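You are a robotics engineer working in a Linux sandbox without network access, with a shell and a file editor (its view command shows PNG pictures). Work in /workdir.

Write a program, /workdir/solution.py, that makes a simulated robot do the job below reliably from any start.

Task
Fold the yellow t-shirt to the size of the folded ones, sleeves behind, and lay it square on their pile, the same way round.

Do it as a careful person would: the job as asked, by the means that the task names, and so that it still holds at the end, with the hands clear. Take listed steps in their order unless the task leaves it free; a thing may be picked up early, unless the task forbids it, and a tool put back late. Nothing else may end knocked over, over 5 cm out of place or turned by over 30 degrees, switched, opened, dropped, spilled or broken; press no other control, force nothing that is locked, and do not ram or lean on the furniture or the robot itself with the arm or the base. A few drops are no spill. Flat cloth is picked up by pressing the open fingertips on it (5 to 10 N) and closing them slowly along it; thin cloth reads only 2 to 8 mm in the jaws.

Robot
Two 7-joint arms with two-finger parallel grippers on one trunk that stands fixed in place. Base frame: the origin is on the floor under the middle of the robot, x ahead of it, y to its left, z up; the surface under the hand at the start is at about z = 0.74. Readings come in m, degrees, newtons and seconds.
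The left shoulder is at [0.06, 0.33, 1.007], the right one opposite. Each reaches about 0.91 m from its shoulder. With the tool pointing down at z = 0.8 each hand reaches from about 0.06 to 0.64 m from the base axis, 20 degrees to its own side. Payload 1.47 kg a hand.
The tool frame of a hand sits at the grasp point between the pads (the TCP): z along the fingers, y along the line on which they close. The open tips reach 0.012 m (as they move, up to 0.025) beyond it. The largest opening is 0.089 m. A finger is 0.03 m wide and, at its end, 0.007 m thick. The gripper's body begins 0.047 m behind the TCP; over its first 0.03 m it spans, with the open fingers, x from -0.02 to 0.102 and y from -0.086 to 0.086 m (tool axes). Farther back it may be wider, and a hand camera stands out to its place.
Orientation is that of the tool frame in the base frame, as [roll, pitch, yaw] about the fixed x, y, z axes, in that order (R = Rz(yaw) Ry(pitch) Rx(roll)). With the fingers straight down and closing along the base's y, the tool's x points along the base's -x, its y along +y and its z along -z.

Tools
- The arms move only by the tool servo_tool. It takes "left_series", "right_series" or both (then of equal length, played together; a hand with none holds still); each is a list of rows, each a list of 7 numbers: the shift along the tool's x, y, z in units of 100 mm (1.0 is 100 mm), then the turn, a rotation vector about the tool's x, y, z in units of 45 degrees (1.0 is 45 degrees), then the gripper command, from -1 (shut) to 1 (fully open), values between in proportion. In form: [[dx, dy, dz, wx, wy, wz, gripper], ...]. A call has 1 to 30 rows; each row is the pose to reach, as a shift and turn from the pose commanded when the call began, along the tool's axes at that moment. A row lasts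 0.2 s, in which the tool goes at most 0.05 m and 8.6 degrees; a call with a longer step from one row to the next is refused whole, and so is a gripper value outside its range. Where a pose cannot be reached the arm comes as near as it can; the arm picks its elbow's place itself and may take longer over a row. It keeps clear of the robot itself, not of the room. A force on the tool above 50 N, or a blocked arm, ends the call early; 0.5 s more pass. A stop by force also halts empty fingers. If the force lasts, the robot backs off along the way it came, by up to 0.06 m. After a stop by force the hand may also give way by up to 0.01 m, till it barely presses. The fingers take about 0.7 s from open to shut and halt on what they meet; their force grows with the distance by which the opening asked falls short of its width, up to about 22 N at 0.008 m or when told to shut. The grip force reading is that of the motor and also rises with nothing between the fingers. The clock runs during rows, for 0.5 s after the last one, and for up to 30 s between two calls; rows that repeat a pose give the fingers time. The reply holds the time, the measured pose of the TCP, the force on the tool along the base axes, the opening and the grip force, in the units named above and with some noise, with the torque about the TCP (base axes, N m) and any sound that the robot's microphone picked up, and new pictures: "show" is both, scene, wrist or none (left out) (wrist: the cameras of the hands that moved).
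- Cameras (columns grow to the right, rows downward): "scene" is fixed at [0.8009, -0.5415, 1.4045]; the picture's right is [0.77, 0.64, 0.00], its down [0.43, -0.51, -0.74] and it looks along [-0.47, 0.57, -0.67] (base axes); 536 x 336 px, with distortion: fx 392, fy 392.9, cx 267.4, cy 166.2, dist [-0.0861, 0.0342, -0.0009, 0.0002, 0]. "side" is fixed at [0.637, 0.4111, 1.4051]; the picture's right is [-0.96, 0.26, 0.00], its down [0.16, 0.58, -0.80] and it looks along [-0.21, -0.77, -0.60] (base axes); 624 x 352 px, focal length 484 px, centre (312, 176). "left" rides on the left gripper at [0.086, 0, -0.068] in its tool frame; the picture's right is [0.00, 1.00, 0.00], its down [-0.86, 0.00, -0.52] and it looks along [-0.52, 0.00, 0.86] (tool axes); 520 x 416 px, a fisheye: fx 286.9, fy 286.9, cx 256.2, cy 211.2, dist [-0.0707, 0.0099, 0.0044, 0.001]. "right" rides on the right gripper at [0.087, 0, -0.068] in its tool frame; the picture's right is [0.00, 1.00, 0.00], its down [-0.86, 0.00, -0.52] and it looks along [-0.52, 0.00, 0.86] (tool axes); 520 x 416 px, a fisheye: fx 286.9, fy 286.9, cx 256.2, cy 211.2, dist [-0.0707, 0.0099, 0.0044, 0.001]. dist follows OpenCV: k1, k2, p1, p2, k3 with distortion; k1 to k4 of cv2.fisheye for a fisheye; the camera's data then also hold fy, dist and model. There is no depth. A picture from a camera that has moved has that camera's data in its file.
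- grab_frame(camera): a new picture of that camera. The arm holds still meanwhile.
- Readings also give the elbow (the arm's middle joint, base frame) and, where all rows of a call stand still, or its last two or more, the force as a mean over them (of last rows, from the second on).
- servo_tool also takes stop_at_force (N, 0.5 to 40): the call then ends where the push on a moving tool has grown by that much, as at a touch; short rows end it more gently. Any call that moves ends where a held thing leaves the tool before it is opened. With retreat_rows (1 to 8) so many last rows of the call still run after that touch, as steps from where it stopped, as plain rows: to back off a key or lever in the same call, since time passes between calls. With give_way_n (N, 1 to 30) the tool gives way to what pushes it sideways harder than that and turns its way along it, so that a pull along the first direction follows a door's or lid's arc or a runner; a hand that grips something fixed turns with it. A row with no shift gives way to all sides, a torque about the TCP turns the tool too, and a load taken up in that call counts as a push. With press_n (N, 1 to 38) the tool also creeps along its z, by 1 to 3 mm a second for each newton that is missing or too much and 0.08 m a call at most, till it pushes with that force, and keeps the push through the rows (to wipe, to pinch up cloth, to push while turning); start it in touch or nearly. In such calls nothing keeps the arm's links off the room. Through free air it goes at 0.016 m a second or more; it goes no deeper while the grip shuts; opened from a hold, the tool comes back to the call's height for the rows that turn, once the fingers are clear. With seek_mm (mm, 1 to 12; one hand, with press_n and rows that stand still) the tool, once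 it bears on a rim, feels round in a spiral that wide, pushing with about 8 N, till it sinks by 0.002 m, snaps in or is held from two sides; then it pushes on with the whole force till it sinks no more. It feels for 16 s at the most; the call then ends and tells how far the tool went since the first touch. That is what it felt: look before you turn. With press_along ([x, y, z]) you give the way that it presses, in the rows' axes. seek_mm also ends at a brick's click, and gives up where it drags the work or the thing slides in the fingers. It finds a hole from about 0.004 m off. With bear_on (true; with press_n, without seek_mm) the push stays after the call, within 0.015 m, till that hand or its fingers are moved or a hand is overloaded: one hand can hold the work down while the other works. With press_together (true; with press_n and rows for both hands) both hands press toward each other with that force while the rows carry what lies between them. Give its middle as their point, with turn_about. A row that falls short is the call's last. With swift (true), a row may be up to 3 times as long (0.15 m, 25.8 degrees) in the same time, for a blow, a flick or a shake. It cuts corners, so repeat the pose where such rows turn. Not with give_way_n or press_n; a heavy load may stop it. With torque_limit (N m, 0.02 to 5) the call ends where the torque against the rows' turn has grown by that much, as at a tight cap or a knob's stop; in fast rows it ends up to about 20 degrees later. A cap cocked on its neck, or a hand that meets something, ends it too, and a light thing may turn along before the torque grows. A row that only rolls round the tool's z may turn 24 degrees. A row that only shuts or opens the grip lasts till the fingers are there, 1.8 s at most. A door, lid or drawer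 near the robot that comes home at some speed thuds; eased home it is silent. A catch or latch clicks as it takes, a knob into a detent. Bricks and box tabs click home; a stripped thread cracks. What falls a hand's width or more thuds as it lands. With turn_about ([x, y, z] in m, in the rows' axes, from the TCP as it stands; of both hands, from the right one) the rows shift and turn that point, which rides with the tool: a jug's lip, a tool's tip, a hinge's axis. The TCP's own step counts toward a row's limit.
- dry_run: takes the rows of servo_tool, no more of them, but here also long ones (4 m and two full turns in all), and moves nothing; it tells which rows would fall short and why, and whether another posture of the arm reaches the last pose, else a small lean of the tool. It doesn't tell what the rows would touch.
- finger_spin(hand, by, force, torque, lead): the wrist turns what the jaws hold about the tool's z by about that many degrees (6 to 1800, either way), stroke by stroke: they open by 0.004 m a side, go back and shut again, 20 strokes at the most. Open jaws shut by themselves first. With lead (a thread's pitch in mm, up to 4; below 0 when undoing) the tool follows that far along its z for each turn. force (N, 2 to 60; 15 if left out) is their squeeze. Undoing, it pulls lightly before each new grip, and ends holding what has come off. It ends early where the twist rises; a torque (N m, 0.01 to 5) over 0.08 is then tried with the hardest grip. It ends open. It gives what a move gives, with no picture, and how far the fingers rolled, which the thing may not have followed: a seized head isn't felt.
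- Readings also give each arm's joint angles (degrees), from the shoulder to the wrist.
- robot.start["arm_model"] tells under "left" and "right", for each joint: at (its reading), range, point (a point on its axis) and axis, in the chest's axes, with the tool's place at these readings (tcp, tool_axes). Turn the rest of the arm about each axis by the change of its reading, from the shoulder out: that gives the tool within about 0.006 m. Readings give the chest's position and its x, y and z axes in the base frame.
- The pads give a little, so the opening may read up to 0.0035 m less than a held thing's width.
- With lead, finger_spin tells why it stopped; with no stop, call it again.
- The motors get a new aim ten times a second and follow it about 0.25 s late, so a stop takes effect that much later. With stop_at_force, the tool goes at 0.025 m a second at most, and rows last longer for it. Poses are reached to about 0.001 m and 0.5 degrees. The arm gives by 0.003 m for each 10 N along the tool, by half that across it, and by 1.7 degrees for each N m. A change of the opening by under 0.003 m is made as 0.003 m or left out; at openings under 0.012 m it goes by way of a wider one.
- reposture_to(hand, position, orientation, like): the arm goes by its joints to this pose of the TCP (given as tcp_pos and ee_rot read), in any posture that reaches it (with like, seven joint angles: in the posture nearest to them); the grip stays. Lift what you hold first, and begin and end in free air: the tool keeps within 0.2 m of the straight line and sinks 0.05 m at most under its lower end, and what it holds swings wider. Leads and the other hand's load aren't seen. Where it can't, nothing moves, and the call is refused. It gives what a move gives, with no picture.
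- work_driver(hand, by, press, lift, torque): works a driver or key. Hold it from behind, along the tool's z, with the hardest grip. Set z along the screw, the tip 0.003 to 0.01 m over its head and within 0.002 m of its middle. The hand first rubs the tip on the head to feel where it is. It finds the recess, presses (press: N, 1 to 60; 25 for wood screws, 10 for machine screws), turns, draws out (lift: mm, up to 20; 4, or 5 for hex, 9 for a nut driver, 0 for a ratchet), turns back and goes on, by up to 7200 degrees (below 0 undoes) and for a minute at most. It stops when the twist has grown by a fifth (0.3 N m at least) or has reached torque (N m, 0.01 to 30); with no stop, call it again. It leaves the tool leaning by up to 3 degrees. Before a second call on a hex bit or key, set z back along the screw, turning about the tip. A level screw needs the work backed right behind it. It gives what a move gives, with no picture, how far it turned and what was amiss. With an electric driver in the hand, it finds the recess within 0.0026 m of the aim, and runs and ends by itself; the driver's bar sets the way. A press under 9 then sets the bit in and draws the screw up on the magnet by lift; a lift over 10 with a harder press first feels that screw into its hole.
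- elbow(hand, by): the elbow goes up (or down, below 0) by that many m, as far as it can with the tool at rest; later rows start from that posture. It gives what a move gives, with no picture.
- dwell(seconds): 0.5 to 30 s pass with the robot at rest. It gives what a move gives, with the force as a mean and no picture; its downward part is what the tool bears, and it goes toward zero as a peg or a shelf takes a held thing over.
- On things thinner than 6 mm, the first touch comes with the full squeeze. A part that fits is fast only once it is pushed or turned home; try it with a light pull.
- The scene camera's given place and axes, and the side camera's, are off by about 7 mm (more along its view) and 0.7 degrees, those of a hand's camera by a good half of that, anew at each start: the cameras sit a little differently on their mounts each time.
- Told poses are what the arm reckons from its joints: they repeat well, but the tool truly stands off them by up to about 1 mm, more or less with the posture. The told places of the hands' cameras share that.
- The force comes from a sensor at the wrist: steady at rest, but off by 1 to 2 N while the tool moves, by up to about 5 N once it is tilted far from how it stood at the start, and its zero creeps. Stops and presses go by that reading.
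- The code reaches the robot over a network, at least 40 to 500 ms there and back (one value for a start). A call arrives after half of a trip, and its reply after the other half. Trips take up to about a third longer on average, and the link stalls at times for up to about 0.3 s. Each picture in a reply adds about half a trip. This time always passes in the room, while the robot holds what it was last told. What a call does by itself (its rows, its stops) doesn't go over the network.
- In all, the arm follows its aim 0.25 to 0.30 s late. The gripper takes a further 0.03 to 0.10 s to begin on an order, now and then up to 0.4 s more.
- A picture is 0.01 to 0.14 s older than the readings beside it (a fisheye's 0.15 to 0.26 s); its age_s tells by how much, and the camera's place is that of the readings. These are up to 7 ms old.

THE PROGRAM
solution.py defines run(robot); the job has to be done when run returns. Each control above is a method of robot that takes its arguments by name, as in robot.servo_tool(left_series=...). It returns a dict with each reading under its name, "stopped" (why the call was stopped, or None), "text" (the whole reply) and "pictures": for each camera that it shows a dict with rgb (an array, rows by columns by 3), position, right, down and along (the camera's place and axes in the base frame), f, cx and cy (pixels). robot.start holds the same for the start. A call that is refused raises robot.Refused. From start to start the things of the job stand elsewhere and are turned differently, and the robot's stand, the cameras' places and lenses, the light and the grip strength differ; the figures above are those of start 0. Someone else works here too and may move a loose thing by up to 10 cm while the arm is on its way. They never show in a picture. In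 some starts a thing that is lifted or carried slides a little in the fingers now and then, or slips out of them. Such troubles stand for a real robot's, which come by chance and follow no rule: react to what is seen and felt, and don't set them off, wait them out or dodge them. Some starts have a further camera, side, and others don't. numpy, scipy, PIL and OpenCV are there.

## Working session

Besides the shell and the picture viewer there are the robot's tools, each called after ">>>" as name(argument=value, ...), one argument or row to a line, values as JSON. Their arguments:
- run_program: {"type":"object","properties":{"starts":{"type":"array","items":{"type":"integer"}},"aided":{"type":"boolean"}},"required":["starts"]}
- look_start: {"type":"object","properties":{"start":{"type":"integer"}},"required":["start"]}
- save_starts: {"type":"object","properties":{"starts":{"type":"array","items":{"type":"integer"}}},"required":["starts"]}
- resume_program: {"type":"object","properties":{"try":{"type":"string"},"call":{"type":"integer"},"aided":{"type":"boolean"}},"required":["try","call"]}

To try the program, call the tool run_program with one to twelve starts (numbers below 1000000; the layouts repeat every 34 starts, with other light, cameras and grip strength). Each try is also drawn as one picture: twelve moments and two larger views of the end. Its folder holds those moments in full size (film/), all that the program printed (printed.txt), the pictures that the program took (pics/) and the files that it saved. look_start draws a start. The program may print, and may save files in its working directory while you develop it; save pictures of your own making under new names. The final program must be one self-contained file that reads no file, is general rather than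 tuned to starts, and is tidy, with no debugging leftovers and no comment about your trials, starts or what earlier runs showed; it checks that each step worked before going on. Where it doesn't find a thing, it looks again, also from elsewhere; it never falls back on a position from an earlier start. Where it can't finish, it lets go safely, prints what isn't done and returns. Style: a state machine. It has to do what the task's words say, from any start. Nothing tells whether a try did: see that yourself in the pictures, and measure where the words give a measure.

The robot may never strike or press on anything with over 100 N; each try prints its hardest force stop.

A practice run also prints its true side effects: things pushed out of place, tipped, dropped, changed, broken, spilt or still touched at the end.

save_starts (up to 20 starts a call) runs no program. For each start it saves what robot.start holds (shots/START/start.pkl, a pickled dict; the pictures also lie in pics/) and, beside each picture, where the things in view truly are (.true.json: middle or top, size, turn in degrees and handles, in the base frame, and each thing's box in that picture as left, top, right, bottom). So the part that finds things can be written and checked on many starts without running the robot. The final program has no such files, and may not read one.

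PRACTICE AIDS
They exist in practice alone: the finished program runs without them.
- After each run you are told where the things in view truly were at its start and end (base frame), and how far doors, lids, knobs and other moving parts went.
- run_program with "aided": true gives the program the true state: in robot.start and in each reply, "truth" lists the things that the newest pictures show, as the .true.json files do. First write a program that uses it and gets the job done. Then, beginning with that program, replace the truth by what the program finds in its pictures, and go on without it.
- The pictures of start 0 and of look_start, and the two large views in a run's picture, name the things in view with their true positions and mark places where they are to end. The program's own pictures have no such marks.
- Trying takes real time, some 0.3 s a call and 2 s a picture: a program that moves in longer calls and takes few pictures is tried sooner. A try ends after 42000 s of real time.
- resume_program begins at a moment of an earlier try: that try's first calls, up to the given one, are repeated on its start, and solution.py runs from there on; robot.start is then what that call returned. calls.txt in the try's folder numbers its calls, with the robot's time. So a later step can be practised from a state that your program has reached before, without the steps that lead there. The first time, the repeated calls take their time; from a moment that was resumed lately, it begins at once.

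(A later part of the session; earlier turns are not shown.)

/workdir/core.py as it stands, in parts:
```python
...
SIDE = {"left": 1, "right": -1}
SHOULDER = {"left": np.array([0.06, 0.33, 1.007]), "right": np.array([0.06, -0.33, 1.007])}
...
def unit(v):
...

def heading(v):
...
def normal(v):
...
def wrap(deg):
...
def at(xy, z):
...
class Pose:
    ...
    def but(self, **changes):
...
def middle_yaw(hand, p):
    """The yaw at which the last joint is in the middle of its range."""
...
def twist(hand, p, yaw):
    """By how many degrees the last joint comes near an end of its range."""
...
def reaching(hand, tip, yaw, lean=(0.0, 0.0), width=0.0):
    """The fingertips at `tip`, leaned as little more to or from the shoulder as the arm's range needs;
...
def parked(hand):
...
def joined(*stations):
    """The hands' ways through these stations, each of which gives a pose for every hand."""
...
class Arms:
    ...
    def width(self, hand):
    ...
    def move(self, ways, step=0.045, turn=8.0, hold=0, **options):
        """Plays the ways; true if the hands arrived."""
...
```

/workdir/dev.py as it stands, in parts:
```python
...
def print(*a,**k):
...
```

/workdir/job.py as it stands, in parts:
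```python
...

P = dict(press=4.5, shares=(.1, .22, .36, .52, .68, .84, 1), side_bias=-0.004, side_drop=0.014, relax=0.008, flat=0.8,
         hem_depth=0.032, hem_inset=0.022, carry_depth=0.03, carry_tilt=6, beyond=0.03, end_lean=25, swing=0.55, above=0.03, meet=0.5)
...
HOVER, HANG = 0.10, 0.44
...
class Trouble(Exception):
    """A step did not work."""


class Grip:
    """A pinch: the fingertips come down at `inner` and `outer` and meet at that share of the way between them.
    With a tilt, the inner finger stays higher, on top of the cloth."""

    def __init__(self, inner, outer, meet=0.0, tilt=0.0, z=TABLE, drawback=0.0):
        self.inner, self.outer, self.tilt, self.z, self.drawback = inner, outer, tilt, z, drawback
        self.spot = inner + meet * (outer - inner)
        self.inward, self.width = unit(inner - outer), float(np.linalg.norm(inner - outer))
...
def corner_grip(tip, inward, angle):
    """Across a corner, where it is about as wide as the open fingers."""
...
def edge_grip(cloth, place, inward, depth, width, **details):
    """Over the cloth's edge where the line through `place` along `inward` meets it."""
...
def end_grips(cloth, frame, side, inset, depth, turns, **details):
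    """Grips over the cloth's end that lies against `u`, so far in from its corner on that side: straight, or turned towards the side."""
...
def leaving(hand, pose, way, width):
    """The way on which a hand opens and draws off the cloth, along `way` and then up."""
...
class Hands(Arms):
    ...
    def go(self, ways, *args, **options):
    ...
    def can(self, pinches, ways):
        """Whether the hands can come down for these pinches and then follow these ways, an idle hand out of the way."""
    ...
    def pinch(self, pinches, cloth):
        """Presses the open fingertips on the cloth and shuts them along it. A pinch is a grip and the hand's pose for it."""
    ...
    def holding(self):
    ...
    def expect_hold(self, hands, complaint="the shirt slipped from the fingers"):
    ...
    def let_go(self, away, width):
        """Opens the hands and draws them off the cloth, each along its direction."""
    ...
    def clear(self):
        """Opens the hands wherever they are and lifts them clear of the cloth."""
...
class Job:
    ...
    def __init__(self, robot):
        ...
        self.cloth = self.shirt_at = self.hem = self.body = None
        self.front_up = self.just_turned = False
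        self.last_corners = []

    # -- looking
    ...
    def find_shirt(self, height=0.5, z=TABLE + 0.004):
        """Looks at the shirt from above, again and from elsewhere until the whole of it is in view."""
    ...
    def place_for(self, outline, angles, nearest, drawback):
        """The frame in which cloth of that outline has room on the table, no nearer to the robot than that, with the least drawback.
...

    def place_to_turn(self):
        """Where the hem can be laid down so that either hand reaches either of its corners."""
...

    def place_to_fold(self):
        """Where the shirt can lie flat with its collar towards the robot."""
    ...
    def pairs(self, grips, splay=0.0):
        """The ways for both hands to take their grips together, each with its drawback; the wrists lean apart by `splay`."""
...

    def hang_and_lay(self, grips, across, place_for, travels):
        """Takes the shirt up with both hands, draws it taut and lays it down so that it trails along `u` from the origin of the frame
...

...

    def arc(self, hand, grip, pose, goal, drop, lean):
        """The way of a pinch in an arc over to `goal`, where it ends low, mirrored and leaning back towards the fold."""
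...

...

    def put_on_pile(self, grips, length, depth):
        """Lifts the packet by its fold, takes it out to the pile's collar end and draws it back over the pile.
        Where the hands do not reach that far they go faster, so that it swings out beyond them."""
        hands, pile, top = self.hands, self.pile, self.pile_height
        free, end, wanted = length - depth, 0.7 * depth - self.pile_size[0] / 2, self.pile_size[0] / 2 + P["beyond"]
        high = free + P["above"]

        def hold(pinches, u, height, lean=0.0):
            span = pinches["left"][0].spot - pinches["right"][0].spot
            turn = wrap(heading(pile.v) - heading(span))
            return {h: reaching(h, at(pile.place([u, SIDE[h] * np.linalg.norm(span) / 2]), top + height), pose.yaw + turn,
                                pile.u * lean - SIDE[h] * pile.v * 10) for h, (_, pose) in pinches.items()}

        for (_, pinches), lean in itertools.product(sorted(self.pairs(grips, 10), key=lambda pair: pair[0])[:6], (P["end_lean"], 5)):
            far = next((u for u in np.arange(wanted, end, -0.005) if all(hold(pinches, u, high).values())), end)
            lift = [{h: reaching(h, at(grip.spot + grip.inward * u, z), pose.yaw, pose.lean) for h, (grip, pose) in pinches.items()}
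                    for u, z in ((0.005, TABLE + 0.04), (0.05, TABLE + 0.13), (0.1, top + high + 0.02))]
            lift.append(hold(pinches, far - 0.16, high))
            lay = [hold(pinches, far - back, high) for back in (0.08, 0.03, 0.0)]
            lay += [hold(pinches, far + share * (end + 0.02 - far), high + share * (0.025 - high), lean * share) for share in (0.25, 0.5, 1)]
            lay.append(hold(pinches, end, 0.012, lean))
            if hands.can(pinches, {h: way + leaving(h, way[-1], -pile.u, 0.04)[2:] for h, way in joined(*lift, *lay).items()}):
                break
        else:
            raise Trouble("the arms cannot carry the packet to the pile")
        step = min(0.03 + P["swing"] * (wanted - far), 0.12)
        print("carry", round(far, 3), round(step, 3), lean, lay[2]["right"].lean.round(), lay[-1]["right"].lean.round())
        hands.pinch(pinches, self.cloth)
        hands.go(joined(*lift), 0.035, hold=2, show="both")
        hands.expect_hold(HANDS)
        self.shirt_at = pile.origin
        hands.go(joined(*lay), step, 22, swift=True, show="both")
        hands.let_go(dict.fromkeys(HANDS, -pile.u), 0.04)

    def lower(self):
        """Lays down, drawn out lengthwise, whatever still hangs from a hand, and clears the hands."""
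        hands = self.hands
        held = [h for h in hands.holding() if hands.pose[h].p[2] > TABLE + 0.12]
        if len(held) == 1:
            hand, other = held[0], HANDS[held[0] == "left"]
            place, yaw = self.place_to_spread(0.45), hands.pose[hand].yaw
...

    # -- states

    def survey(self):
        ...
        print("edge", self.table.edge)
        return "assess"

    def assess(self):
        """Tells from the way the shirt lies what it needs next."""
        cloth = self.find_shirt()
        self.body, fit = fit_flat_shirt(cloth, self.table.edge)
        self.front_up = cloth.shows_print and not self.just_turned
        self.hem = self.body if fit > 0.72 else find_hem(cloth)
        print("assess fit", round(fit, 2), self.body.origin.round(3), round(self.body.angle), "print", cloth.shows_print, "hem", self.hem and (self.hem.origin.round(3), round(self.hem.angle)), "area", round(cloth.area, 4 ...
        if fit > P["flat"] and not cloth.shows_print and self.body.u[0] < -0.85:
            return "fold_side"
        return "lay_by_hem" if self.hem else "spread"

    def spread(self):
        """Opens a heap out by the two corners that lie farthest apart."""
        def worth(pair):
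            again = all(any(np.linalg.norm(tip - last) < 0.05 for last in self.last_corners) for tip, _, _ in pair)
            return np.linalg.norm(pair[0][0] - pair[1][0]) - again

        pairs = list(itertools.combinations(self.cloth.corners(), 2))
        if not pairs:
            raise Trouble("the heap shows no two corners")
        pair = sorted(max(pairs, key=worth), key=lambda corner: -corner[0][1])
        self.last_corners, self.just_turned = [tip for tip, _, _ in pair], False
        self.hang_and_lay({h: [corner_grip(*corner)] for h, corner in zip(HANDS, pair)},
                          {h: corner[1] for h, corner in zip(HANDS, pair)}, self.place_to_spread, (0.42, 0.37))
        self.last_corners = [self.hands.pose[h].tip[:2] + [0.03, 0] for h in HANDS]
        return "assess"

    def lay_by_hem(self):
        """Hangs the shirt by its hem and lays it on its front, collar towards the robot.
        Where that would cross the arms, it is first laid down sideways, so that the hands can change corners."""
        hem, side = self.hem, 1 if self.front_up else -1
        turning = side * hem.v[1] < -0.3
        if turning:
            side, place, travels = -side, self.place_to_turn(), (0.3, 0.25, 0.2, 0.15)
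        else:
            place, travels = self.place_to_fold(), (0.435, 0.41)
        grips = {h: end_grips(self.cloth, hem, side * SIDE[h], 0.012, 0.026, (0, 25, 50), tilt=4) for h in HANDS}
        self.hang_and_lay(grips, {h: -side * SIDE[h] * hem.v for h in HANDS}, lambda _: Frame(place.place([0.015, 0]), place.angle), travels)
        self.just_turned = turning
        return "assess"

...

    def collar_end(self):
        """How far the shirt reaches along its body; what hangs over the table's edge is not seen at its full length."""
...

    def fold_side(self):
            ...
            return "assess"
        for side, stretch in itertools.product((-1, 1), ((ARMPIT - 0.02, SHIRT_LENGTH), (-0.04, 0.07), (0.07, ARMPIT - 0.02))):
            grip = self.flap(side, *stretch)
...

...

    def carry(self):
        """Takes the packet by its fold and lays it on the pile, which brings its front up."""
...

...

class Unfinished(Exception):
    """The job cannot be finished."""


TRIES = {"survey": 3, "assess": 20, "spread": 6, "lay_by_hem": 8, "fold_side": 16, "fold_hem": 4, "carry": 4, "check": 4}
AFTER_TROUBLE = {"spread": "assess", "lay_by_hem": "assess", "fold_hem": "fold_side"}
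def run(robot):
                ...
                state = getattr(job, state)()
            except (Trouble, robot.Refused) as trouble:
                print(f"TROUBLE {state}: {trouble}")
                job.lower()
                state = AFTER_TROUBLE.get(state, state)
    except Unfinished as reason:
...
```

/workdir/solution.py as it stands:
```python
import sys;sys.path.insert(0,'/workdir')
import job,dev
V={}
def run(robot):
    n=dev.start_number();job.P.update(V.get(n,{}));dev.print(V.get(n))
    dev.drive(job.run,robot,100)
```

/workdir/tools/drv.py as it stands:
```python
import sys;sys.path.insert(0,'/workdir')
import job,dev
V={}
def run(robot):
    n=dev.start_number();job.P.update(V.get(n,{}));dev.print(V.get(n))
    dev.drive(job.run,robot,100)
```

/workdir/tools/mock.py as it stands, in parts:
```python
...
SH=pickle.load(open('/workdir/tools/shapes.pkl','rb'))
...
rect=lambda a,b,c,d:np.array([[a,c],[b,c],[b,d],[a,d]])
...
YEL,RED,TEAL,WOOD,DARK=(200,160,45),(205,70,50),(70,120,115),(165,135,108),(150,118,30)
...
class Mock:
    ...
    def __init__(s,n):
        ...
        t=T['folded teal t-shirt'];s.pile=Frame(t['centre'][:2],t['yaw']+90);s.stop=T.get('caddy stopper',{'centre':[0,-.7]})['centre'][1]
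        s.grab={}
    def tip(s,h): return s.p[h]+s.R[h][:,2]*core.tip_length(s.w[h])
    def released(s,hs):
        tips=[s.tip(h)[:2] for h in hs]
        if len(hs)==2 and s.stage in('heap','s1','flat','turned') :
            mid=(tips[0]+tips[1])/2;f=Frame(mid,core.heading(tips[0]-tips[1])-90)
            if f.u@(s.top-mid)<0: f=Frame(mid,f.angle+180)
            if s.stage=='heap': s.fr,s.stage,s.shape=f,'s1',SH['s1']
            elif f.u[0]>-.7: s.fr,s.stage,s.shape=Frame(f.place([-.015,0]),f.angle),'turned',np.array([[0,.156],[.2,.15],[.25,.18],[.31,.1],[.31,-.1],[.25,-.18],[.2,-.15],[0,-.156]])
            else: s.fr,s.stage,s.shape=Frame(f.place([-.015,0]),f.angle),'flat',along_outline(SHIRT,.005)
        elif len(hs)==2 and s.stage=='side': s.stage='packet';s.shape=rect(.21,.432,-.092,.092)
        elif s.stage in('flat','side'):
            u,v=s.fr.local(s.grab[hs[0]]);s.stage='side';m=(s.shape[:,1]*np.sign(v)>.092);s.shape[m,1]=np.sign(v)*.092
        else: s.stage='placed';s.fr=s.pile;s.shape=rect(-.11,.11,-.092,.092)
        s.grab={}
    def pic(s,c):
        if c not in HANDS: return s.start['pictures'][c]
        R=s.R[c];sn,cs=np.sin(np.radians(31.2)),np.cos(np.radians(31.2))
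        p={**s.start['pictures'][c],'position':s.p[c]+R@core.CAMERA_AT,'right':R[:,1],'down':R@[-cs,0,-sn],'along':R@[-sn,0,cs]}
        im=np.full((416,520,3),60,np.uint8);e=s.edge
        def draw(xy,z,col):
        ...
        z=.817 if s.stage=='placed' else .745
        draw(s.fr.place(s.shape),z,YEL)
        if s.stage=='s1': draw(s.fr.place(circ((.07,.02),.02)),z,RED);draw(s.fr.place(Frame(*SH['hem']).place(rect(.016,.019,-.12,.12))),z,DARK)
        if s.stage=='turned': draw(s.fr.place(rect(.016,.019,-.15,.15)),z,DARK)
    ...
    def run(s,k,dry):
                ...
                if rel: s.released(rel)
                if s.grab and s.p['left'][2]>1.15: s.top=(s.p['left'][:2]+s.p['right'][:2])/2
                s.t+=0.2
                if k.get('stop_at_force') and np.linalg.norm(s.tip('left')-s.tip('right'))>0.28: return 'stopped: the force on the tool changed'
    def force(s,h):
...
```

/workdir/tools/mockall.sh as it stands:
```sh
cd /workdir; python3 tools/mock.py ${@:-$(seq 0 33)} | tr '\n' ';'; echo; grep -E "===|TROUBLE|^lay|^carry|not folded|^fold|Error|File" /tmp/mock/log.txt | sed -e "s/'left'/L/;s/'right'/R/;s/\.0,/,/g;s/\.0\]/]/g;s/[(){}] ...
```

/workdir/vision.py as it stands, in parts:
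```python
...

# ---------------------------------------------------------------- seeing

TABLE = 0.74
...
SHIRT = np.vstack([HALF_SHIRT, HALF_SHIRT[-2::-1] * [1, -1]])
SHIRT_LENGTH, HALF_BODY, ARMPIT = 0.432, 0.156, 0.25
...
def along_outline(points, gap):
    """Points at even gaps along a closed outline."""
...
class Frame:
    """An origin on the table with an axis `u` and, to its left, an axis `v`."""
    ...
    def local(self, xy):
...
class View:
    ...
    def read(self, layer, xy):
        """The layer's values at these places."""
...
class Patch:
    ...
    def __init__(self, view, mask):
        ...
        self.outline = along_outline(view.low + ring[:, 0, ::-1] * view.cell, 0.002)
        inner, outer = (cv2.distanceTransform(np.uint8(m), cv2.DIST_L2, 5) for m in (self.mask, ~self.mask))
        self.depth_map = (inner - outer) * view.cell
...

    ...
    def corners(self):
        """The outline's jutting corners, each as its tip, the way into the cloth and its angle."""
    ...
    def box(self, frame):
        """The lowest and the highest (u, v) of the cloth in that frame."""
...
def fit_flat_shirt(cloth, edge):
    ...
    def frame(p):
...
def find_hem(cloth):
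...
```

```bash
cd /workdir && python3 - <<'E'
import re
s=open('job.py').read()
def sub(a,b,cnt=1):
    global s
    assert s.count(a)>=1,a
    s=s.replace(a,b,cnt)
def between(a,b,new):
    global s
    i=s.index(a);j=s.index(b,i)
    s=s[:i]+new+s[j:]

between("P = dict(","# ------","""P = dict(press=4.5, shares=(.1, .22, .36, .52, .68, .84, 1), side_bias=(0.014, 0.009), side_drop=0.014, relax=0.008, drag=0.0,
         hem_depth=0.032, hem_inset=0.022, carry_depth=0.03, carry_tilt=6, beyond=0.05, end_lean=25, above=0.03, meet=0.5)

""")
sub('''    """A step did not work."""
''','''    """A step did not work."""


class OutOfReach(Trouble):
    """The arms cannot make a move, and have not begun it."""


class Unfinished(Exception):
    """The job cannot be finished."""
''')
sub('''class Unfinished(Exception):
    """The job cannot be finished."""


TRIES''','TRIES')
sub('''        self.front_up = self.just_turned = False
        self.last_corners = []
''','''        self.sleeves = self.front_up = None
        self.lays, self.holds = [None], []
''')
sub('''    def place_to_turn(self):''','''    def place_to_draw_out(self, hand):
        """Where the shirt can be drawn out to its full length from one hold."""
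        outline = np.array([[0, 0.07], [0.5, 0.09], [0.5, -0.09], [0, -0.07]])
        return self.place_for(outline, -SIDE[hand] * np.arange(15, 90, 15), max(self.table.edge + 0.045, 0.33),
                              lambda frame: abs(frame.place([0.25, 0])[1]) + max(0.0, frame.place([0.5, 0])[0] - 0.65))

    def place_to_turn(self):''')
between("    def hang_and_lay(","    def arc(",'''    def take_up(self, pinches):
        """Pinches the shirt in order to lift it; what is known of the way it was laid then no longer holds."""
        self.hands.pinch(pinches, self.cloth)
        self.lays.append(None)
        self.front_up, self.holds = None, []

    def hang_and_lay(self, name, grips, across, place_for, travels, drag=0.0):
        """Takes the shirt up with both hands, draws it taut and lays it down so that it trails along `u` from the origin of the frame
        that `place_for` gives for its width. `across` gives for each hand the way towards the other one in the cloth."""
        hands, front_up = self.hands, self.front_up
        span = grips["left"][0].spot - grips["right"][0].spot
        gap = max(0.2, np.linalg.norm(span) - 0.02)
        wide = max(gap + 0.04, 0.3)
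        place = place_for(wide)
        line = place.v if place.u[0] > -0.8 else -place.v
        turns_over = (normal(self.cloth.centre - grips["left"][0].spot) @ span) * (place.v @ line) < 0

        def hold(yaws, u, height, gap):
            return {h: reaching(h, at(place.place([u, 0]) + SIDE[h] * line * gap / 2, TABLE + height), yaws[h]) for h in HANDS}

        def laying(yaws, travel, gap):
            slope = [(share * travel, share * (travel - drag) + 0.01) for share in (0.8, 0.4)]
            return [hold(yaws, u, height, gap) for u, height in ((travel, HANG), *slope, (0.015, 0.025), (0.0, 0.012))]

        options = []
        for drawback, pinches in self.pairs(grips):
            yaws = {h: pose.yaw + wrap(heading(-SIDE[h] * line) - heading(across[h])) for h, (_, pose) in pinches.items()}
            drawback += sum(twist(h, place.origin + SIDE[h] * line * 0.15, yaws[h]) for h in HANDS)
            options += [(drawback + 300 * (travels[0] - travel), travel, pinches, yaws) for travel in travels]
        for _, travel, pinches, yaws in sorted(options, key=lambda option: option[0])[:30]:
            raised = {h: reaching(h, at(grip.spot, TABLE + 0.2), pose.yaw, pose.lean) for h, (grip, pose) in pinches.items()}
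            ways = joined(raised, hold(yaws, travel, HANG, gap), *laying(yaws, travel, wide))
            if hands.can(pinches, {h: way + leaving(h, way[-1], -place.u, 0.03)[2:] for h, way in ways.items()}):
                break
        else:
            raise OutOfReach("the arms cannot take the shirt up by these corners")
        print("lay", name, place.origin.round(3), place.angle, travel, {h: round(yaws[h]) for h in HANDS})
        self.take_up(pinches)
        self.shirt_at = place.place([0.2, 0])
        hands.go(joined(raised, hold(yaws, travel, HANG, gap)))
        wider = (hold(yaws, travel, HANG, g) for g in np.arange(gap + 0.02, 0.56, 0.02))
        wider = list(itertools.takewhile(lambda station: all(station.values()), wider))
        if wider:
            hands.move(joined(*wider), 0.021, stop_at_force=2.0, show="both")
        hands.expect_hold(HANDS)
        gap = np.linalg.norm(hands.pose["left"].tip - hands.pose["right"].tip) - P["relax"]
        print("taut", name, round(gap + P["relax"], 3))
        place = place_for(gap)
        self.shirt_at = place.place([0.2, 0])
        hands.go(joined(*laying(yaws, travel, gap)), 0.04)
        self.lays[-1], self.holds = name, [hands.pose[h].tip[:2] for h in HANDS]
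        self.front_up = None if name == "corners" else front_up != turns_over
        hands.let_go({h: SIDE[h] * line if pinches[h][0].inward @ across[h] > 0.8 else -place.u for h in HANDS}, 0.03)

    def lay_by_corners(self, name, corners, travels, drag):
        """Lays the shirt down towards the robot from two jutting corners, the left hand's first."""
        self.hang_and_lay(name, {h: [corner_grip(*corner)] for h, corner in zip(HANDS, corners)},
                          {h: corner[1] for h, corner in zip(HANDS, corners)}, self.place_to_spread, travels, drag)

    def lay_from_hem(self, name, side, place, travels):
        """Lays the shirt down from the corners of its hem, the left hand on that side of it."""
        grips = {h: end_grips(self.cloth, self.hem, side * SIDE[h], 0.012, 0.026, (0, 25, 50), tilt=4) for h in HANDS}
        self.hang_and_lay(name, grips, {h: -side * SIDE[h] * self.hem.v for h in HANDS},
                          lambda _: Frame(place.place([0.015, 0]), place.angle), travels)

    def left_side(self):
        """The side of the shirt for the left hand, and whether it ends face down that way; it does not where that would cross the arms."""
        side = 1 if self.front_up else -1
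        return (side, True) if side * self.hem.v[1] > -0.3 else (-side, False)

''')
between("    def arc(","    def put_on_pile(",'''    def arc(self, hand, grip, pose, crease, drop, lean):
        """The way of a pinch in an arc over a crease (a frame on it, with `u` the way of the fold).
        It ends low, mirrored and leaning back towards the crease."""
        way, radius = crease.u, max(0.02, -crease.local(grip.spot)[0])
        turn = 2 * wrap(crease.angle - heading(grip.inward))
        poses = []
        for angle in np.linspace(0, np.pi, 9)[1:]:
            share = (1 - np.cos(angle)) / 2
            height = drop * angle / np.pi + 0.75 * radius * abs(np.sin(angle)) ** 0.8
            tilt = pose.lean - way * share * (pose.lean @ way + lean)
            poses.append(reaching(hand, at(grip.spot + way * 2 * radius * share, TABLE + height), pose.yaw + turn * share, tilt))
        return poses

    def fold(self, choices, crease, drop):
        """Folds over the crease with the best of these choices of pinches that the arms can follow; each comes with its drawback."""
        hands = self.hands
        for (_, pinches), lean in itertools.product(sorted(choices, key=lambda choice: choice[0])[:30], (22, 0)):
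            arcs = {h: self.arc(h, grip, pose, crease, drop, lean) for h, (grip, pose) in pinches.items()}
            if hands.can(pinches, {h: arc + leaving(h, arc[-1], crease.u, 0.025)[2:] for h, arc in arcs.items()}):
                break
        else:
            raise OutOfReach("the arms cannot make this fold")
        print("fold", lean)
        self.take_up(pinches)
        hands.go(arcs, 0.04)
        hands.let_go(dict.fromkeys(pinches, crease.u), 0.025)

''')
between("    def put_on_pile(","    # -- states",'''    def put_on_pile(self, grips, length, depth):
        """Lifts the packet by its fold, lets it down beyond the pile's collar end and draws it back over the pile.
        Where the hands do not reach that far, they swing it out."""
        hands, pile, top = self.hands, self.pile, self.pile_height
        free, end, wanted = length - depth, 0.7 * depth - self.pile_size[0] / 2, self.pile_size[0] / 2 + P["beyond"]
        high = free + P["above"]

        def hold(pinches, u, height, lean):
            span = pinches["left"][0].spot - pinches["right"][0].spot
            turn = wrap(heading(pile.v) - heading(span))
            return {h: reaching(h, at(pile.place([u, SIDE[h] * np.linalg.norm(span) / 2]), top + height), pose.yaw + turn,
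                                pile.u * lean - SIDE[h] * pile.v * 10) for h, (_, pose) in pinches.items()}

        for (_, pinches), lean in itertools.product(sorted(self.pairs(grips, 10), key=lambda pair: pair[0])[:6], (P["end_lean"], 5)):
            far = next((u for u in np.arange(wanted, end, -0.005) if all(hold(pinches, u, high, lean).values())), end)
            lift = [{h: reaching(h, at(grip.spot + grip.inward * u, z), pose.yaw, pose.lean) for h, (grip, pose) in pinches.items()}
                    for u, z in ((0.005, TABLE + 0.04), (0.05, TABLE + 0.13), (0.1, top + high + 0.02))]
            swing = far < wanted - 0.035
            if swing:
                lift.append(hold(pinches, far - 0.24, high, lean))
                out = [hold(pinches, far - back, height, lean + more) for back, height, more in
                       ((0.12, high, 15), (0, high - 0.01, 30), (0, 0.11, 20), (0.02, 0.04, 0))]
            else:
                lift.append(hold(pinches, far, high, lean))
                out = [hold(pinches, far, free - 0.045, lean), hold(pinches, (far + end) / 2, 0.4 * free, lean)]
            back = [hold(pinches, end + 0.02, 0.025, lean), hold(pinches, end, 0.012, lean)]
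            if hands.can(pinches, {h: way + leaving(h, way[-1], -pile.u, 0.04)[2:] for h, way in joined(*lift, *out, *back).items()}):
                break
        else:
            raise OutOfReach("the arms cannot carry the packet to the pile")
        print("carry", round(far, 3), swing, lean, out[1]["right"].lean.round(), back[-1]["right"].lean.round())
        self.take_up(pinches)
        hands.go(joined(*lift), 0.035, hold=2, show="both")
        hands.expect_hold(HANDS)
        self.shirt_at = pile.origin
        if "trials" in P:
            P["trials"](self, lambda *a: hold(pinches, *a), far, free, end, lift[-1])
        hands.go(joined(*out, *back), [0.145 if swing else 0.03] * len(out) + [0.03] * len(back), 25, swift=True, show="both")
        hands.let_go(dict.fromkeys(HANDS, -pile.u), 0.04)

    def drawing_out(self, hand):
        """The way on which one hand lays the hanging shirt down at its full length."""
        place = self.place_to_draw_out(hand)
        tips = [at(place.place([u, 0]), TABLE + height) for u, height in ((0.54, 0.52), (0.27, 0.24), (0.0, 0.015))]
        return [reaching(hand, tip, middle_yaw(hand, tip)) for tip in tips]

    def lower(self):
        """Lays down, drawn out lengthwise, whatever still hangs from a hand, and clears the hands."""
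        hands = self.hands
        held = [h for h in hands.holding() if hands.pose[h].p[2] > TABLE + 0.12]
        if len(held) == 1:
            hand, other = held[0], HANDS[held[0] == "left"]
            way = self.drawing_out(hand)
            if hands.move({other: parked(other).but(width=hands.pose[other].width)}) and hands.move({hand: way}):
                self.lays[-1], self.holds = "one corner", [way[-1].tip[:2]]
                self.shirt_at = way[1].tip[:2]
        elif held:
            hands.move({h: reaching(h, at(hands.pose[h].tip, TABLE + 0.1), hands.pose[h].yaw) or hands.pose[h] for h in held})
        hands.clear()

''')
between("    def assess(self):","    def collar_end(",'''    def assess(self):
        """Tells from the way the shirt lies what it needs next. The more often a lay has been tried, the less is asked of it."""
        cloth, last, hem_lays = self.find_shirt(), self.lays[-1], self.lays.count("hem")
        self.body, fit = fit_flat_shirt(cloth, self.table.edge)
        if fit > 0.8 or self.front_up is None:
            self.front_up = cloth.shows_print
        self.hem, length = find_hem(cloth)
        print("assess fit", round(fit, 2), self.body.origin.round(3), round(self.body.angle), "print", cloth.shows_print, self.front_up, "len", round(length, 3), "hem", self.hem and (self.hem.origin.round(3), round(self.hem.angle)), "area", round(cloth.area, 4))
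        if fit > max(0.8, 0.92 - 0.04 * hem_lays) and not self.front_up and self.body.u[0] < -0.85:
            return "fold_side"
        if not self.hem and last in ("turn", "hem"):
            across = normal(self.holds[0] - self.holds[1])
            self.hem = Frame(np.mean(self.holds, axis=0), heading(across * np.sign(across @ (cloth.centre - self.holds[0]))))
        if not self.hem or cloth.area < 0.07:
            return "draw_out" if last and cloth.area < 0.06 and cloth.length < 0.42 else "spread"
        self.sleeves = find_sleeves(cloth, self.hem, self.holds)
        partly_hidden = length < 0.275 - 0.03 * self.lays.count("sleeves") and last != "turn"
        if self.sleeves and (partly_hidden or last == "hem" and hem_lays % 2 == 0):
            return "lay_by_sleeves"
        return "lay_by_hem" if self.left_side()[1] else "turn"

    def overhang(self, tip):
        """How far a place lies from the last hold, or from the line through the last two."""
        if len(self.holds) == 2:
            return abs(normal(unit(self.holds[0] - self.holds[1])) @ (tip - self.holds[0]))
        return np.linalg.norm(tip - (self.holds[0] if self.holds else self.cloth.centre))

    def spread(self):
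        """Opens a heap out by two corners that lie far apart, if possible with the one that hung lowest."""
        def worth(pair):
            return np.linalg.norm(pair[0][0] - pair[1][0]) + 2 * bool(self.holds) * max(self.overhang(tip) for tip, _, _ in pair)

        for pair in sorted(itertools.combinations(self.cloth.corners(), 2), key=worth, reverse=True)[:4]:
            try:
                self.lay_by_corners("corners", sorted(pair, key=lambda corner: -corner[0][1]), (0.42 + P["drag"], 0.37), P["drag"])
                return "assess"
            except OutOfReach:
                continue
        return "draw_out"

    def draw_out(self):
        """Lets a tight heap fall open from one corner, if possible the one that hung lowest, and lays it down at its full length."""
        choices = [(drawback - 300 * self.overhang(grip.spot), hand, grip, pose) for hand in HANDS
                   for drawback, grip, pose in self.pinches(hand, [corner_grip(*corner) for corner in self.cloth.corners()])]
        for _, hand, grip, pose in sorted(choices, key=lambda choice: choice[0])[:20]:
            raised = reaching(hand, at(grip.spot, TABLE + 0.4), pose.yaw)
            if self.hands.can({hand: (grip, pose)}, {hand: [raised, *self.drawing_out(hand)]}):
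                self.take_up({hand: (grip, pose)})
                self.hands.go({hand: raised})
                self.lower()
                return "assess"
        raise Unfinished("no corner of the shirt is within reach")

    def lay_by_sleeves(self):
        """Hangs the shirt by its sleeves, which unrolls its hem."""
        self.lay_by_corners("sleeves", self.sleeves[::-self.left_side()[0]], (0.4, 0.36), 0.05)
        return "assess"

    def turn(self):
        """Lays the shirt down sideways from its hem, so that the hands can change corners."""
        self.lay_from_hem("turn", self.left_side()[0], self.place_to_turn(), (0.3, 0.25, 0.2, 0.15))
        return "assess"

    def lay_by_hem(self):
        """Hangs the shirt by its hem and lays it on its front, collar towards the robot."""
        self.lay_from_hem("hem", self.left_side()[0], self.place_to_fold(), (0.435, 0.41))
        return "assess"

    def flap(self, side, start, end):
        """The grips on what sticks out beyond the pile's width on that side and stretch of the body; none if nothing does."""
        body, half = self.body, self.pile_size[1] / 2
        points = body.local(self.cloth.outline) * [1, side]
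        points = points[(start < points[:, 0]) & (points[:, 0] < end)]
        out = points[:, 1].max(initial=0)
        if out < half + 0.018:
            return []
        stations = points[points[:, 1] > max(half, out - 0.025), 0]
        first, shifts = (stations.min() + 0.022, (0.0, 0.025, 0.05)) if start < 0 else (np.median(stations), (0.0,))
        print("flap", side, round(first, 3), round(out, 3))
        return [edge_grip(self.cloth, body.place([first + shift, side * out]), -side * body.v, 0.022, 0.036, tilt=3, drawback=400 * shift)
                for shift in shifts if not shift or first + shift < stations.max()]

''')
between("        for side, stretch in itertools.product((-1, 1)","    def carry(self):",'''        for side in (-1, 1):
            sleeve, corner, waist = (self.flap(side, *stretch) for stretch in ((ARMPIT - 0.02, SHIRT_LENGTH), (-0.04, 0.1), (0.1, ARMPIT - 0.02)))
            if sleeve or corner or waist:
                break
        else:
            return "fold_hem"
        hem_end, collar_end = (body.place([u, side * (half - inset)]) for u, inset in zip((0, SHIRT_LENGTH), P["side_bias"]))
        crease = Frame(hem_end, heading(collar_end - hem_end) - side * 90)
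        if sleeve and corner:
            try:
                self.fold([*self.pairs({"left": sleeve, "right": corner}), *self.pairs({"left": corner, "right": sleeve})], crease, P["side_drop"])
                return "fold_side"
            except OutOfReach:
                pass
        self.fold([(drawback + 100 * np.linalg.norm(pose.p - SHOULDER[h]), {h: (grip, pose)})
                   for h in HANDS for drawback, grip, pose in self.pinches(h, sleeve or corner or waist)], crease, P["side_drop"])
        return "fold_side"

    def fold_hem(self):
        """Folds the hem up to the collar, to the pile's length."""
        body = self.body
        line = self.collar_end() - self.pile_size[0] - 0.003
        grips = {h: end_grips(self.cloth, body, -SIDE[h], P["hem_inset"], P["hem_depth"], (0, 15, 30), tilt=4) for h in HANDS}
        low, high = self.cloth.box(body)
        hem = np.mean([body.local(grips[h][0].spot) for h in HANDS], axis=0)
        shoulders = np.array([2 * line - hem[0], (low[1] + high[1]) / 2])
        self.fold(self.pairs(grips, 10), Frame(body.place((hem + shoulders) / 2), body.angle + heading(shoulders - hem)), 0.022)
        self.shirt_at = body.place([line + self.pile_size[0] / 2, 0])
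        return "carry"

''')
sub('''            return "assess"
        fold, depth''','''            return "draw_out"
        fold, depth''')
between("TRIES = {","def run(",'''TRIES = {"survey": 3, "assess": 30, "spread": 8, "draw_out": 6, "lay_by_sleeves": 6, "turn": 6, "lay_by_hem": 8,
         "fold_side": 20, "fold_hem": 5, "carry": 5, "check": 5}
OUT_OF_REACH = {"lay_by_sleeves": "spread", "turn": "spread", "lay_by_hem": "spread", "fold_side": "draw_out", "fold_hem": "draw_out",
                "carry": "draw_out"}
AFTER_TROUBLE = {"survey": "survey", "fold_side": "fold_side", "fold_hem": "fold_side", "carry": "carry", "check": "check"}


''')
sub('''            except (Trouble, robot.Refused) as trouble:''','''            except OutOfReach as trouble:
                print(f"TROUBLE {state}: {trouble}")
                state = OUT_OF_REACH[state]
            except (Trouble, robot.Refused) as trouble:''')
sub("AFTER_TROUBLE.get(state, state)",'AFTER_TROUBLE.get(state, "assess")')
open('job.py','w').write(s)
s=open('vision.py').read()
sub('''        inner, outer = (cv2.distanceTransform''','''        self.length = 2 * cv2.minEnclosingCircle(ring)[1] * view.cell
        inner, outer = (cv2.distanceTransform''')
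open('vision.py','w').write(s)

s=open('tools/mock.py').read()
between("    def released(","    def pic(",'''    def released(s,hs):
        tips=[s.tip(h)[:2] for h in hs]
        if len(hs)==2 and s.top is not None:
            mid=(tips[0]+tips[1])/2;f=Frame(mid,core.heading(tips[0]-tips[1])-90)
            if f.u@(s.top-mid)<0: f=Frame(mid,f.angle+180)
            if s.stage=='heap': s.fr,s.stage,s.shape=f,'s1',SH['s1']
            elif np.linalg.norm(tips[0]-tips[1])>.38: s.fr,s.stage,s.shape=Frame(f.place([.35,0]),f.angle+180),'turned',np.array([[0,.156],[.25,.156],[.27,.19],[.35,.235],[.36,0],[.35,-.235],[.27,-.19],[.25,-.156],[0,-.156]])
            elif f.u[0]>-.7: s.fr,s.stage,s.shape=Frame(f.place([-.015,0]),f.angle),'turned',np.array([[0,.156],[.2,.15],[.25,.18],[.31,.1],[.31,-.1],[.25,-.18],[.2,-.15],[0,-.156]])
            else: s.fr,s.stage,s.shape=Frame(f.place([-.015,0]),f.angle),'flat',along_outline(SHIRT,.005)
        elif s.stage in('flat','side'):
            vs=[s.fr.local(s.grab[h])[1] for h in hs]
            if min(vs)*max(vs)<0: s.stage='packet';s.shape=rect(.21,.432,-.092,.092)
            else: v=vs[0];s.stage='side';m=(s.shape[:,1]*np.sign(v)>.092);s.shape[m,1]=np.sign(v)*.092
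        elif s.top is not None: s.fr=Frame(tips[0],core.heading(s.top-tips[0]));s.stage='heap';s.shape=np.array([[0,0],[.2,.07],[.4,.06],[.5,0],[.35,-.06],[.15,-.05]])
        else: s.stage='placed';s.fr=s.pile;s.shape=rect(-.11,.11,-.092,.092)
        s.grab={};s.top=None
''')
sub("s.grab={}\n    def tip","s.grab={};s.top=None;s.rolled=int(os.environ.get('MOCK_ROLLED',n%2))\n    def tip")
sub("if s.grab and s.p['left'][2]>1.15: s.top=(s.p['left'][:2]+s.p['right'][:2])/2","if s.grab and min(s.p[h][2] for h in s.grab)>1.13: s.top=np.mean([s.p[h][:2] for h in s.grab],axis=0)")
sub("np.linalg.norm(s.tip('left')-s.tip('right'))>0.28","np.linalg.norm(s.tip('left')-s.tip('right'))>(.45 if s.stage=='s1' and s.rolled else .28)")
sub("        draw(s.fr.place(s.shape),z,YEL)","        draw(s.fr.place(np.array([[-.01,.14],[.04,.2],[.12,.19],[.1,.14],[.2,.1],[.41,.09],[.37,-.13],[.06,-.11],[.04,-.15],[-.01,-.15]]) if s.stage=='s1' and s.rolled else s.shape),z,YEL)")
sub("draw(s.fr.place(Frame(*SH['hem']).place(rect(.016,.019,-.12,.12))),z,DARK)","draw(s.fr.place(np.array([[.392,.08],[.389,.08],[.352,-.12],[.355,-.12]]) if s.rolled else Frame(*SH['hem']).place(rect(.016,.019,-.14,.14))),z,DARK)")
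open('tools/mock.py','w').write(s)
E
cp tools/drv.py solution.py; time bash tools/mockall.sh 0 1 30 32; cat /tmp/mock/log.txt | grep -v '^#' | head -70 | cut -c1-200
```

```text
0 placed 141;1 placed 166;30 placed 145;32 placed 141;

start 0 lay corners [ 0.409 -0.09 ] 0.0 0.42 L: 90,R: -270 lay sleeves [ 0.409 -0.11 ] 0.0 0.4 L: 270,R: -270 lay hem [ 0.762 -0.054] 195.0 0.435 L: 260,R: -255 fold 22 fold 22 fold 22 carry 0.071 True 25 [51. 44.] [16. 21.] 
start 1 lay corners [ 0.29 -0.1 ] 0.0 0.42 L: 90,R: -270 lay sleeves [ 0.29 -0.12] 0.0 0.4 L: 270,R: -90 lay turn [ 0.48  -0.015] -90.0 0.3 L: 180,R: -180 lay hem [ 0.697 -0.14 ] 180.0 0.435 L: 90,R: -270 fold 22 fold 22 fold 22 carry 0.161 False 25 [21. 17.] [21. 17.] 
start 30 lay corners [ 0.309 -0.24 ] 0.0 0.42 L: 270,R: -90 lay turn [ 0.509 -0.085] -95.0 0.25 L: 175,R: -185 lay hem [ 0.672 -0.204] 195.0 0.435 L: 105,R: -255 fold 22 fold 22 fold 22 carry 0.161 False 25 [27. -1.] [27. -1.] 
start 32 lay corners [0.357 0.   ] 0.0 0.42 L: 270,R: -270 lay sleeves [0.357 0.   ] 0.0 0.4 L: 270,R: -270 lay hem [0.749 0.   ] 180.0 0.435 L: 270,R: -270 fold 22 fold 22 fold 22 carry -0.047 True 5 [45. 53.] [18. 40.] 
=== start 0
None
STATE survey
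pile [0.679  0.2622] 31.0 [0.222  0.1858] 0.8021
edge 0.364
STATE assess
assess fit 0.3 [ 0.704 -0.106] -164 print False False len 0.0 hem None area 0.0342
STATE spread
lay corners [ 0.409 -0.09 ] 0.0 0.42 {'left': 90, 'right': -270}
pinch {'left': ([0.611, -0.06], 31, 121, 0, 0), 'right': ([0.724, -0.253], -127, -217, 0, 0)}
taut corners 0.284
STATE assess
assess fit 0.62 [ 0.681 -0.084] 169 print True True len 0.271 hem (array([ 0.671, -0.086]), 171) area 0.0995
STATE lay_by_sleeves
lay sleeves [ 0.409 -0.11 ] 0.0 0.4 {'left': 270, 'right': -270}
pinch {'left': ([0.465, 0.122], -14, 256, 0, 0), 'right': ([0.378, -0.223], 163, -287, 0, 0)}
taut sleeves 0.356
STATE assess
assess fit 0.71 [ 0.375 -0.101] 0 print False True len 0.314 hem (array([ 0.38 , -0.101]), 0) area 0.0971
STATE lay_by_hem
lay hem [ 0.762 -0.054] 195.0 0.435 {'left': 260, 'right': -255}
pinch {'left': ([0.404, 0.041], -25, 245, 0, 4), 'right': ([0.405, -0.246], 0, -270, 0, 4)}
taut hem 0.292
STATE assess
assess fit 1.0 [ 0.791 -0.046] -165 print False False len 0.0 hem None area 0.1451
STATE fold_side
strip [-0.003 -0.234] [0.434 0.235]
flap -1 0.322 0.234
flap -1 0.02 0.158
flap -1 0.166 0.158
fold 22
pinch {'left': ([0.737, 0.08], -75, 195, 0, 3), 'right': ([0.425, 0.071], -75, 15, 0, 3)}
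STATE fold_side
strip [-0.003 -0.094] [0.434 0.235]
flap 1 0.323 0.235
flap 1 0.02 0.158
flap 1 0.165 0.158
fold 22
pinch {'right': ([0.532, -0.331], 105, -165, 0, 3)}
STATE fold_side
strip [-0.003 -0.094] [0.434 0.094]
STATE fold_hem
fold 22
pinch {'left': ([0.745, 0.012], -150, 300, 20, 4), 'right': ([0.782, -0.115], 165, -285, 18, -6)}
STATE carry
pile [0.679  0.2621] 31.0 [0.222  0.1859] 0.802
packet [0.221 0.183] [ 0.211 -0.091] [0.431 0.092]
carry 0.071 True 25 [51. 44.] [16. 21.]
pinch {'left': ([0.539, -0.042], -165, 285, 10, 6), 'right': ([0.577, -0.175], -165, -255, 10, 6)}
STATE check
result [-0. -0.] [0. 0.] (0.1, array([0.223, 0.187]))
=== start 1
None
STATE survey
pile [0.505  0.2532] 18.0 [0.2221 0.1862] 0.8017
edge 0.21199999999999997
STATE assess
assess fit 0.3 [ 0.549 -0.156] -171 print False False len 0.0 hem None area 0.0341
STATE spread
lay corners [ 0.29 -0.1 ] 0.0 0.42 {'left': 90, 'right': -270}
pinch {'left': ([0.459, -0.094], 23, 113, 0, 0), 'right': ([0.553, -0.297], -127, -217, 0, 0)}
taut corners 0.284
STATE assess
assess fit 0.68 [ 0.261 -0.05 ] -1 print True True len 0.223 hem (array([ 0.663, -0.112]), 169) area 0.1039
STATE lay_by_sleeves
lay sleeves [ 0.29 -0.12] 0.0 0.4 {'left': 270, 'right': -90}
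pinch {'left': ([0.369, 0.085], -60, 210, 0, 0), 'right': ([0.281, -0.224], 135, -135, 0, 0)}
taut sleeves 0.462
STATE assess
assess fit 0.75 [ 0.624 -0.17 ] 180 print False True len 0.311 hem (array([ 0.625, -0.17 ]), 180) area 0.125
real	0m13.964s
user	0m13.239s
sys	0m1.013s
```

```bash
cd /workdir && sed -i 's/print("fold", lean)/print("fold", lean, "".join(h[0] + ("n" if len(pinches) == 1 or g.spot[0] < np.mean([q.spot[0] for q, _ in pinches.values()]) else "f") for h, (g, _) in pinches.items()))/' job.py && MOCK_ROLLED=0 bash tools/mockall.sh | sed -E 's/lay corners.*lay hem/hem/' | cut -c1-200; grep -B12 "^pinch {'right'" /tmp/mock/log.txt | grep dry | head -20 | cut -c1-200
```

```text
0 placed 141;1 placed 145;2 placed 144;3 placed 143;4 placed 140;5 placed 144;6 placed 144;7 placed 145;8 placed 139;9 placed 143;10 placed 145;11 placed 144;12 placed 144;13 side 751;14 placed 143;15

start 0 hem [ 0.762 -0.054] 195.0 0.435 L: 260,R: -255 fold 22 lfrn fold 22 rn fold 22 lnrf carry 0.071 True 25 [51. 44.] [16. 21.] 
start 1 hem [ 0.697 -0.14 ] 180.0 0.435 L: 90,R: -270 fold 22 lfrn fold 22 lnrf fold 22 lfrn carry 0.161 False 25 [21. 17.] [21. 17.] 
start 2 hem [ 0.726 -0.124] 195.0 0.435 L: 105,R: -255 fold 22 lnrf fold 22 rn fold 22 lnrf carry 0.161 False 25 [19. 19.] [19. 19.] 
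start 3 hem [0.697 0.   ] 180.0 0.435 L: 245,R: -270 fold 22 lfrn fold 22 lnrf fold 22 lfrn carry 0.161 False 25 [30.  3.] [27. -1.] 
start 4 hem [ 0.729 -0.101] 185.0 0.435 L: 250,R: -265 fold 22 lfrn fold 22 lnrf fold 22 lnrf carry 0.161 False 25 [27.  0.] [27.  0.] 
start 5 hem [ 0.701 -0.11 ] 180.0 0.435 L: 90,R: -270 fold 22 lfrn fold 22 lnrf fold 22 lfrn carry 0.161 False 25 [23. 14.] [23. 14.] 
start 6 hem [ 0.764 -0.011] 185.0 0.435 L: 95,R: -265 fold 22 lfrn fold 22 lnrf fold 22 lnrf carry 0.161 False 25 [27.  3.] [27.  3.] 
start 7 hem [ 0.695 -0.15 ] 180.0 0.435 L: 90,R: -270 fold 22 lfrn fold 22 lnrf fold 22 lfrn carry 0.161 False 25 [25.  9.] [25.  9.] 
start 8 hem [ 0.675 -0.18 ] 180.0 0.435 L: 245,R: -220 fold 22 lfrn fold 22 rn fold 22 lfrn carry 0.161 False 25 [27.  3.] [27.  3.] 
start 9 hem [ 0.765 -0.021] 185.0 0.435 L: 275,R: -265 fold 22 lfrn fold 22 lnrf fold 22 lnrf carry 0.161 False 25 [27.  3.] [27.  3.] 
start 10 hem [ 0.701 -0.13 ] 180.0 0.435 L: 90,R: -270 fold 22 lfrn fold 22 lnrf fold 22 lfrn carry 0.161 False 25 [16. 21.] [16. 21.] 
start 11 hem [0.697 0.   ] 180.0 0.435 L: 90,R: -270 fold 22 lfrn fold 22 lnrf fold 22 lfrn carry 0.163 False 5 [18. 20.] [15. 19.] 
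start 12 hem [ 0.744 -0.06 ] 180.0 0.435 L: 90,R: -270 fold 22 lfrn fold 22 lnrf fold 22 lfrn carry 0.161 False 25 [26.  6.] [26.  6.] 
start 13 hem [0.749 0.   ] 180.0 0.435 L: 270,R: -270 fold 22 lfrn fo
start 14 hem [ 0.697 -0.06 ] 180.0 0.435 L: 90,R: -270 fold 22 lfrn fold 22 lnrf fold 22 lfrn carry 0.161 False 25 [26.  7.] [26.  7.] 
start 15 hem [ 0.697 -0.06 ] 180.0 0.435 L: 90,R: -270 fold 22 lfrn fold 22 lnrf fold 22 lfrn carry 0.151 False 25 [17. 21.] [17. 21.] 
start 16 hem [ 0.693 -0.161] 185.0 0.435 L: 95,R: -265 fold 22 lnrf fold 22 rn fold 22 lnrf carry 0.161 False 25 [24. 13.] [24. 13.] 
start 17 hem [0.697 0.   ] 180.0 0.435 L: 245,R: -270 fold 22 lfrn fold 22 lnrf fold 22 lfrn carry 0.161 False 25 [25. 11.] [25. 11.] 
start 18 hem [0.697 0.   ] 180.0 0.435 L: 90,R: -270 fold 22 lfrn fold 22
start 19 hem [ 0.765 -0.021] 185.0 0.435 L: 275,R: -265 fold 22 lfrn fold 22 lnrf fold 22 lnrf carry 0.151 False 25 [22. 15.] [22. 15.] 
start 20 hem [ 0.697 -0.12 ] 180.0 0.435 L: 245,R: -270 fold 22 lfrn fold 22 lnrf fold 22 lfrn carry 0.161 False 25 [22. 15.] [22. 15.] 
start 21 hem [0.697 0.   ] 180.0 0.435 L: 245,R: -245 fold 22 lfrn fold 22 lnrf fold 22 lfrn carry 0.163 False 25 [32.  8.] [31.  9.] 
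start 22 hem [ 0.697 -0.12 ] 180.0 0.435 L: 90,R: -270 fold 22 lfrn fold 22 lnrf fold 22 lfrn carry 0.161 False 25 [25. 10.] [25. 10.] 
start 23 hem [ 0.701 -0.04 ] 180.0 0.435 L: 245,R: -270 fold 22 lfrn fold 22 lnrf fold 22 lnrf carry 0.131 False 25 [18. 20.] [18. 20.] 
start 24 hem [ 0.765 -0.033] 190.0 0.435 L: 100,R: -260 fold 
start 25 hem [0.701 0.   ] 180.0 0.435 L: 90,R: -270 fold 22 lfrn fold 22 lnrf fold 22 lnrf carry 0.162 False 25 [39. 13.] [33. 10.] 
start 26 hem [ 0.708 -0.154] 195.0 0.435 L: 260,R: -255 fold 22 lnrf fold 22 rn fold 22 lnrf carry 0.161 False 25 [26.  8.] [26.  8.] 
start 27 hem [ 0.757 -0.064] 195.0 0.435 L: 105,R: -255 fold 22 lfrn fold 22 rn fold 22 lnrf carry 0.161 False 25 [16. 21.] [16. 21.] 
start 28 hem [ 0.749 -0.073] 190.0 0.435 L: 100,R: -260 fold 22 lfrn fold 22 rn fold 22 lnrf carry 0.161 False 25 [26.  7.] [26.  7.] 
start 29 hem [ 0.697 -0.164] 195.0 0.435 L: 260,R: -255 fold 22 lnrf fold 22 rn fold 22 lnrf carry 0.161 False 25 [17. 21.] [17. 21.] 
start 30 hem [ 0.672 -0.204] 195.0 0.435 L: 105,R: -255 fold 22 lnrf fold 22 rn fold 22 lnrf carry 0.161 False 25 [27. -1.] [27. -1.] 
start 31 hem [ 0.675 -0.18 ] 180.0 0.435 L: 245,R: -220 fold 22 lfrn fold 22 rn fold 22 lfrn carry 0.161 False 25 [26.  6.] [26.  6.] 
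start 32 hem [0.749 0.   ] 180.0 0.435 L: 270,R: -270 fold 22 lfrn fold 22 lnrf fold 22 lnrf carry -0.047 True 5 [45. 53.] [18. 40.] 
start 33 hem [0.749 0.   ] 180.0 0.435 L: 270,R: -270 fold 22 lfrn fol
```

```bash
cd /workdir && for n in 13 18 24 33; do awk "/=== start $n\$/{f=1;next} /===/{f=0} f" /tmp/mock/log.txt | grep -E "TROUBLE|^fold|^carry|dry|Error" | head -8 | cut -c1-220; echo; done
```

```text
fold 22 lfrn
fold 22 lnrf
fold 22 lfrn
TROUBLE carry: the arms cannot carry the packet to the pile
fold 22 lfrn
fold 22 lnrf
fold 22 lnrf
TROUBLE carry: the arms cannot carry the packet to the pile

fold 22 lfrn
fold 22 lnrf
fold 22 lfrn
TROUBLE carry: the arms cannot carry the packet to the pile
fold 22 lfrn
fold 22 lnrf
fold 22 lnrf
TROUBLE carry: the arms cannot carry the packet to the pile

fold 22 lfrn
fold 22 lnrf
fold 22 lnrf
TROUBLE carry: the arms cannot carry the packet to the pile
fold 22 lfrn
fold 22 lnrf
fold 22 lnrf
TROUBLE carry: the arms cannot carry the packet to the pile

fold 22 lfrn
fold 22 lnrf
fold 22 lnrf
TROUBLE carry: the arms cannot carry the packet to the pile
fold 22 lfrn
fold 22 lnrf
fold 22 lnrf
TROUBLE carry: the arms cannot carry the packet to the pile
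```

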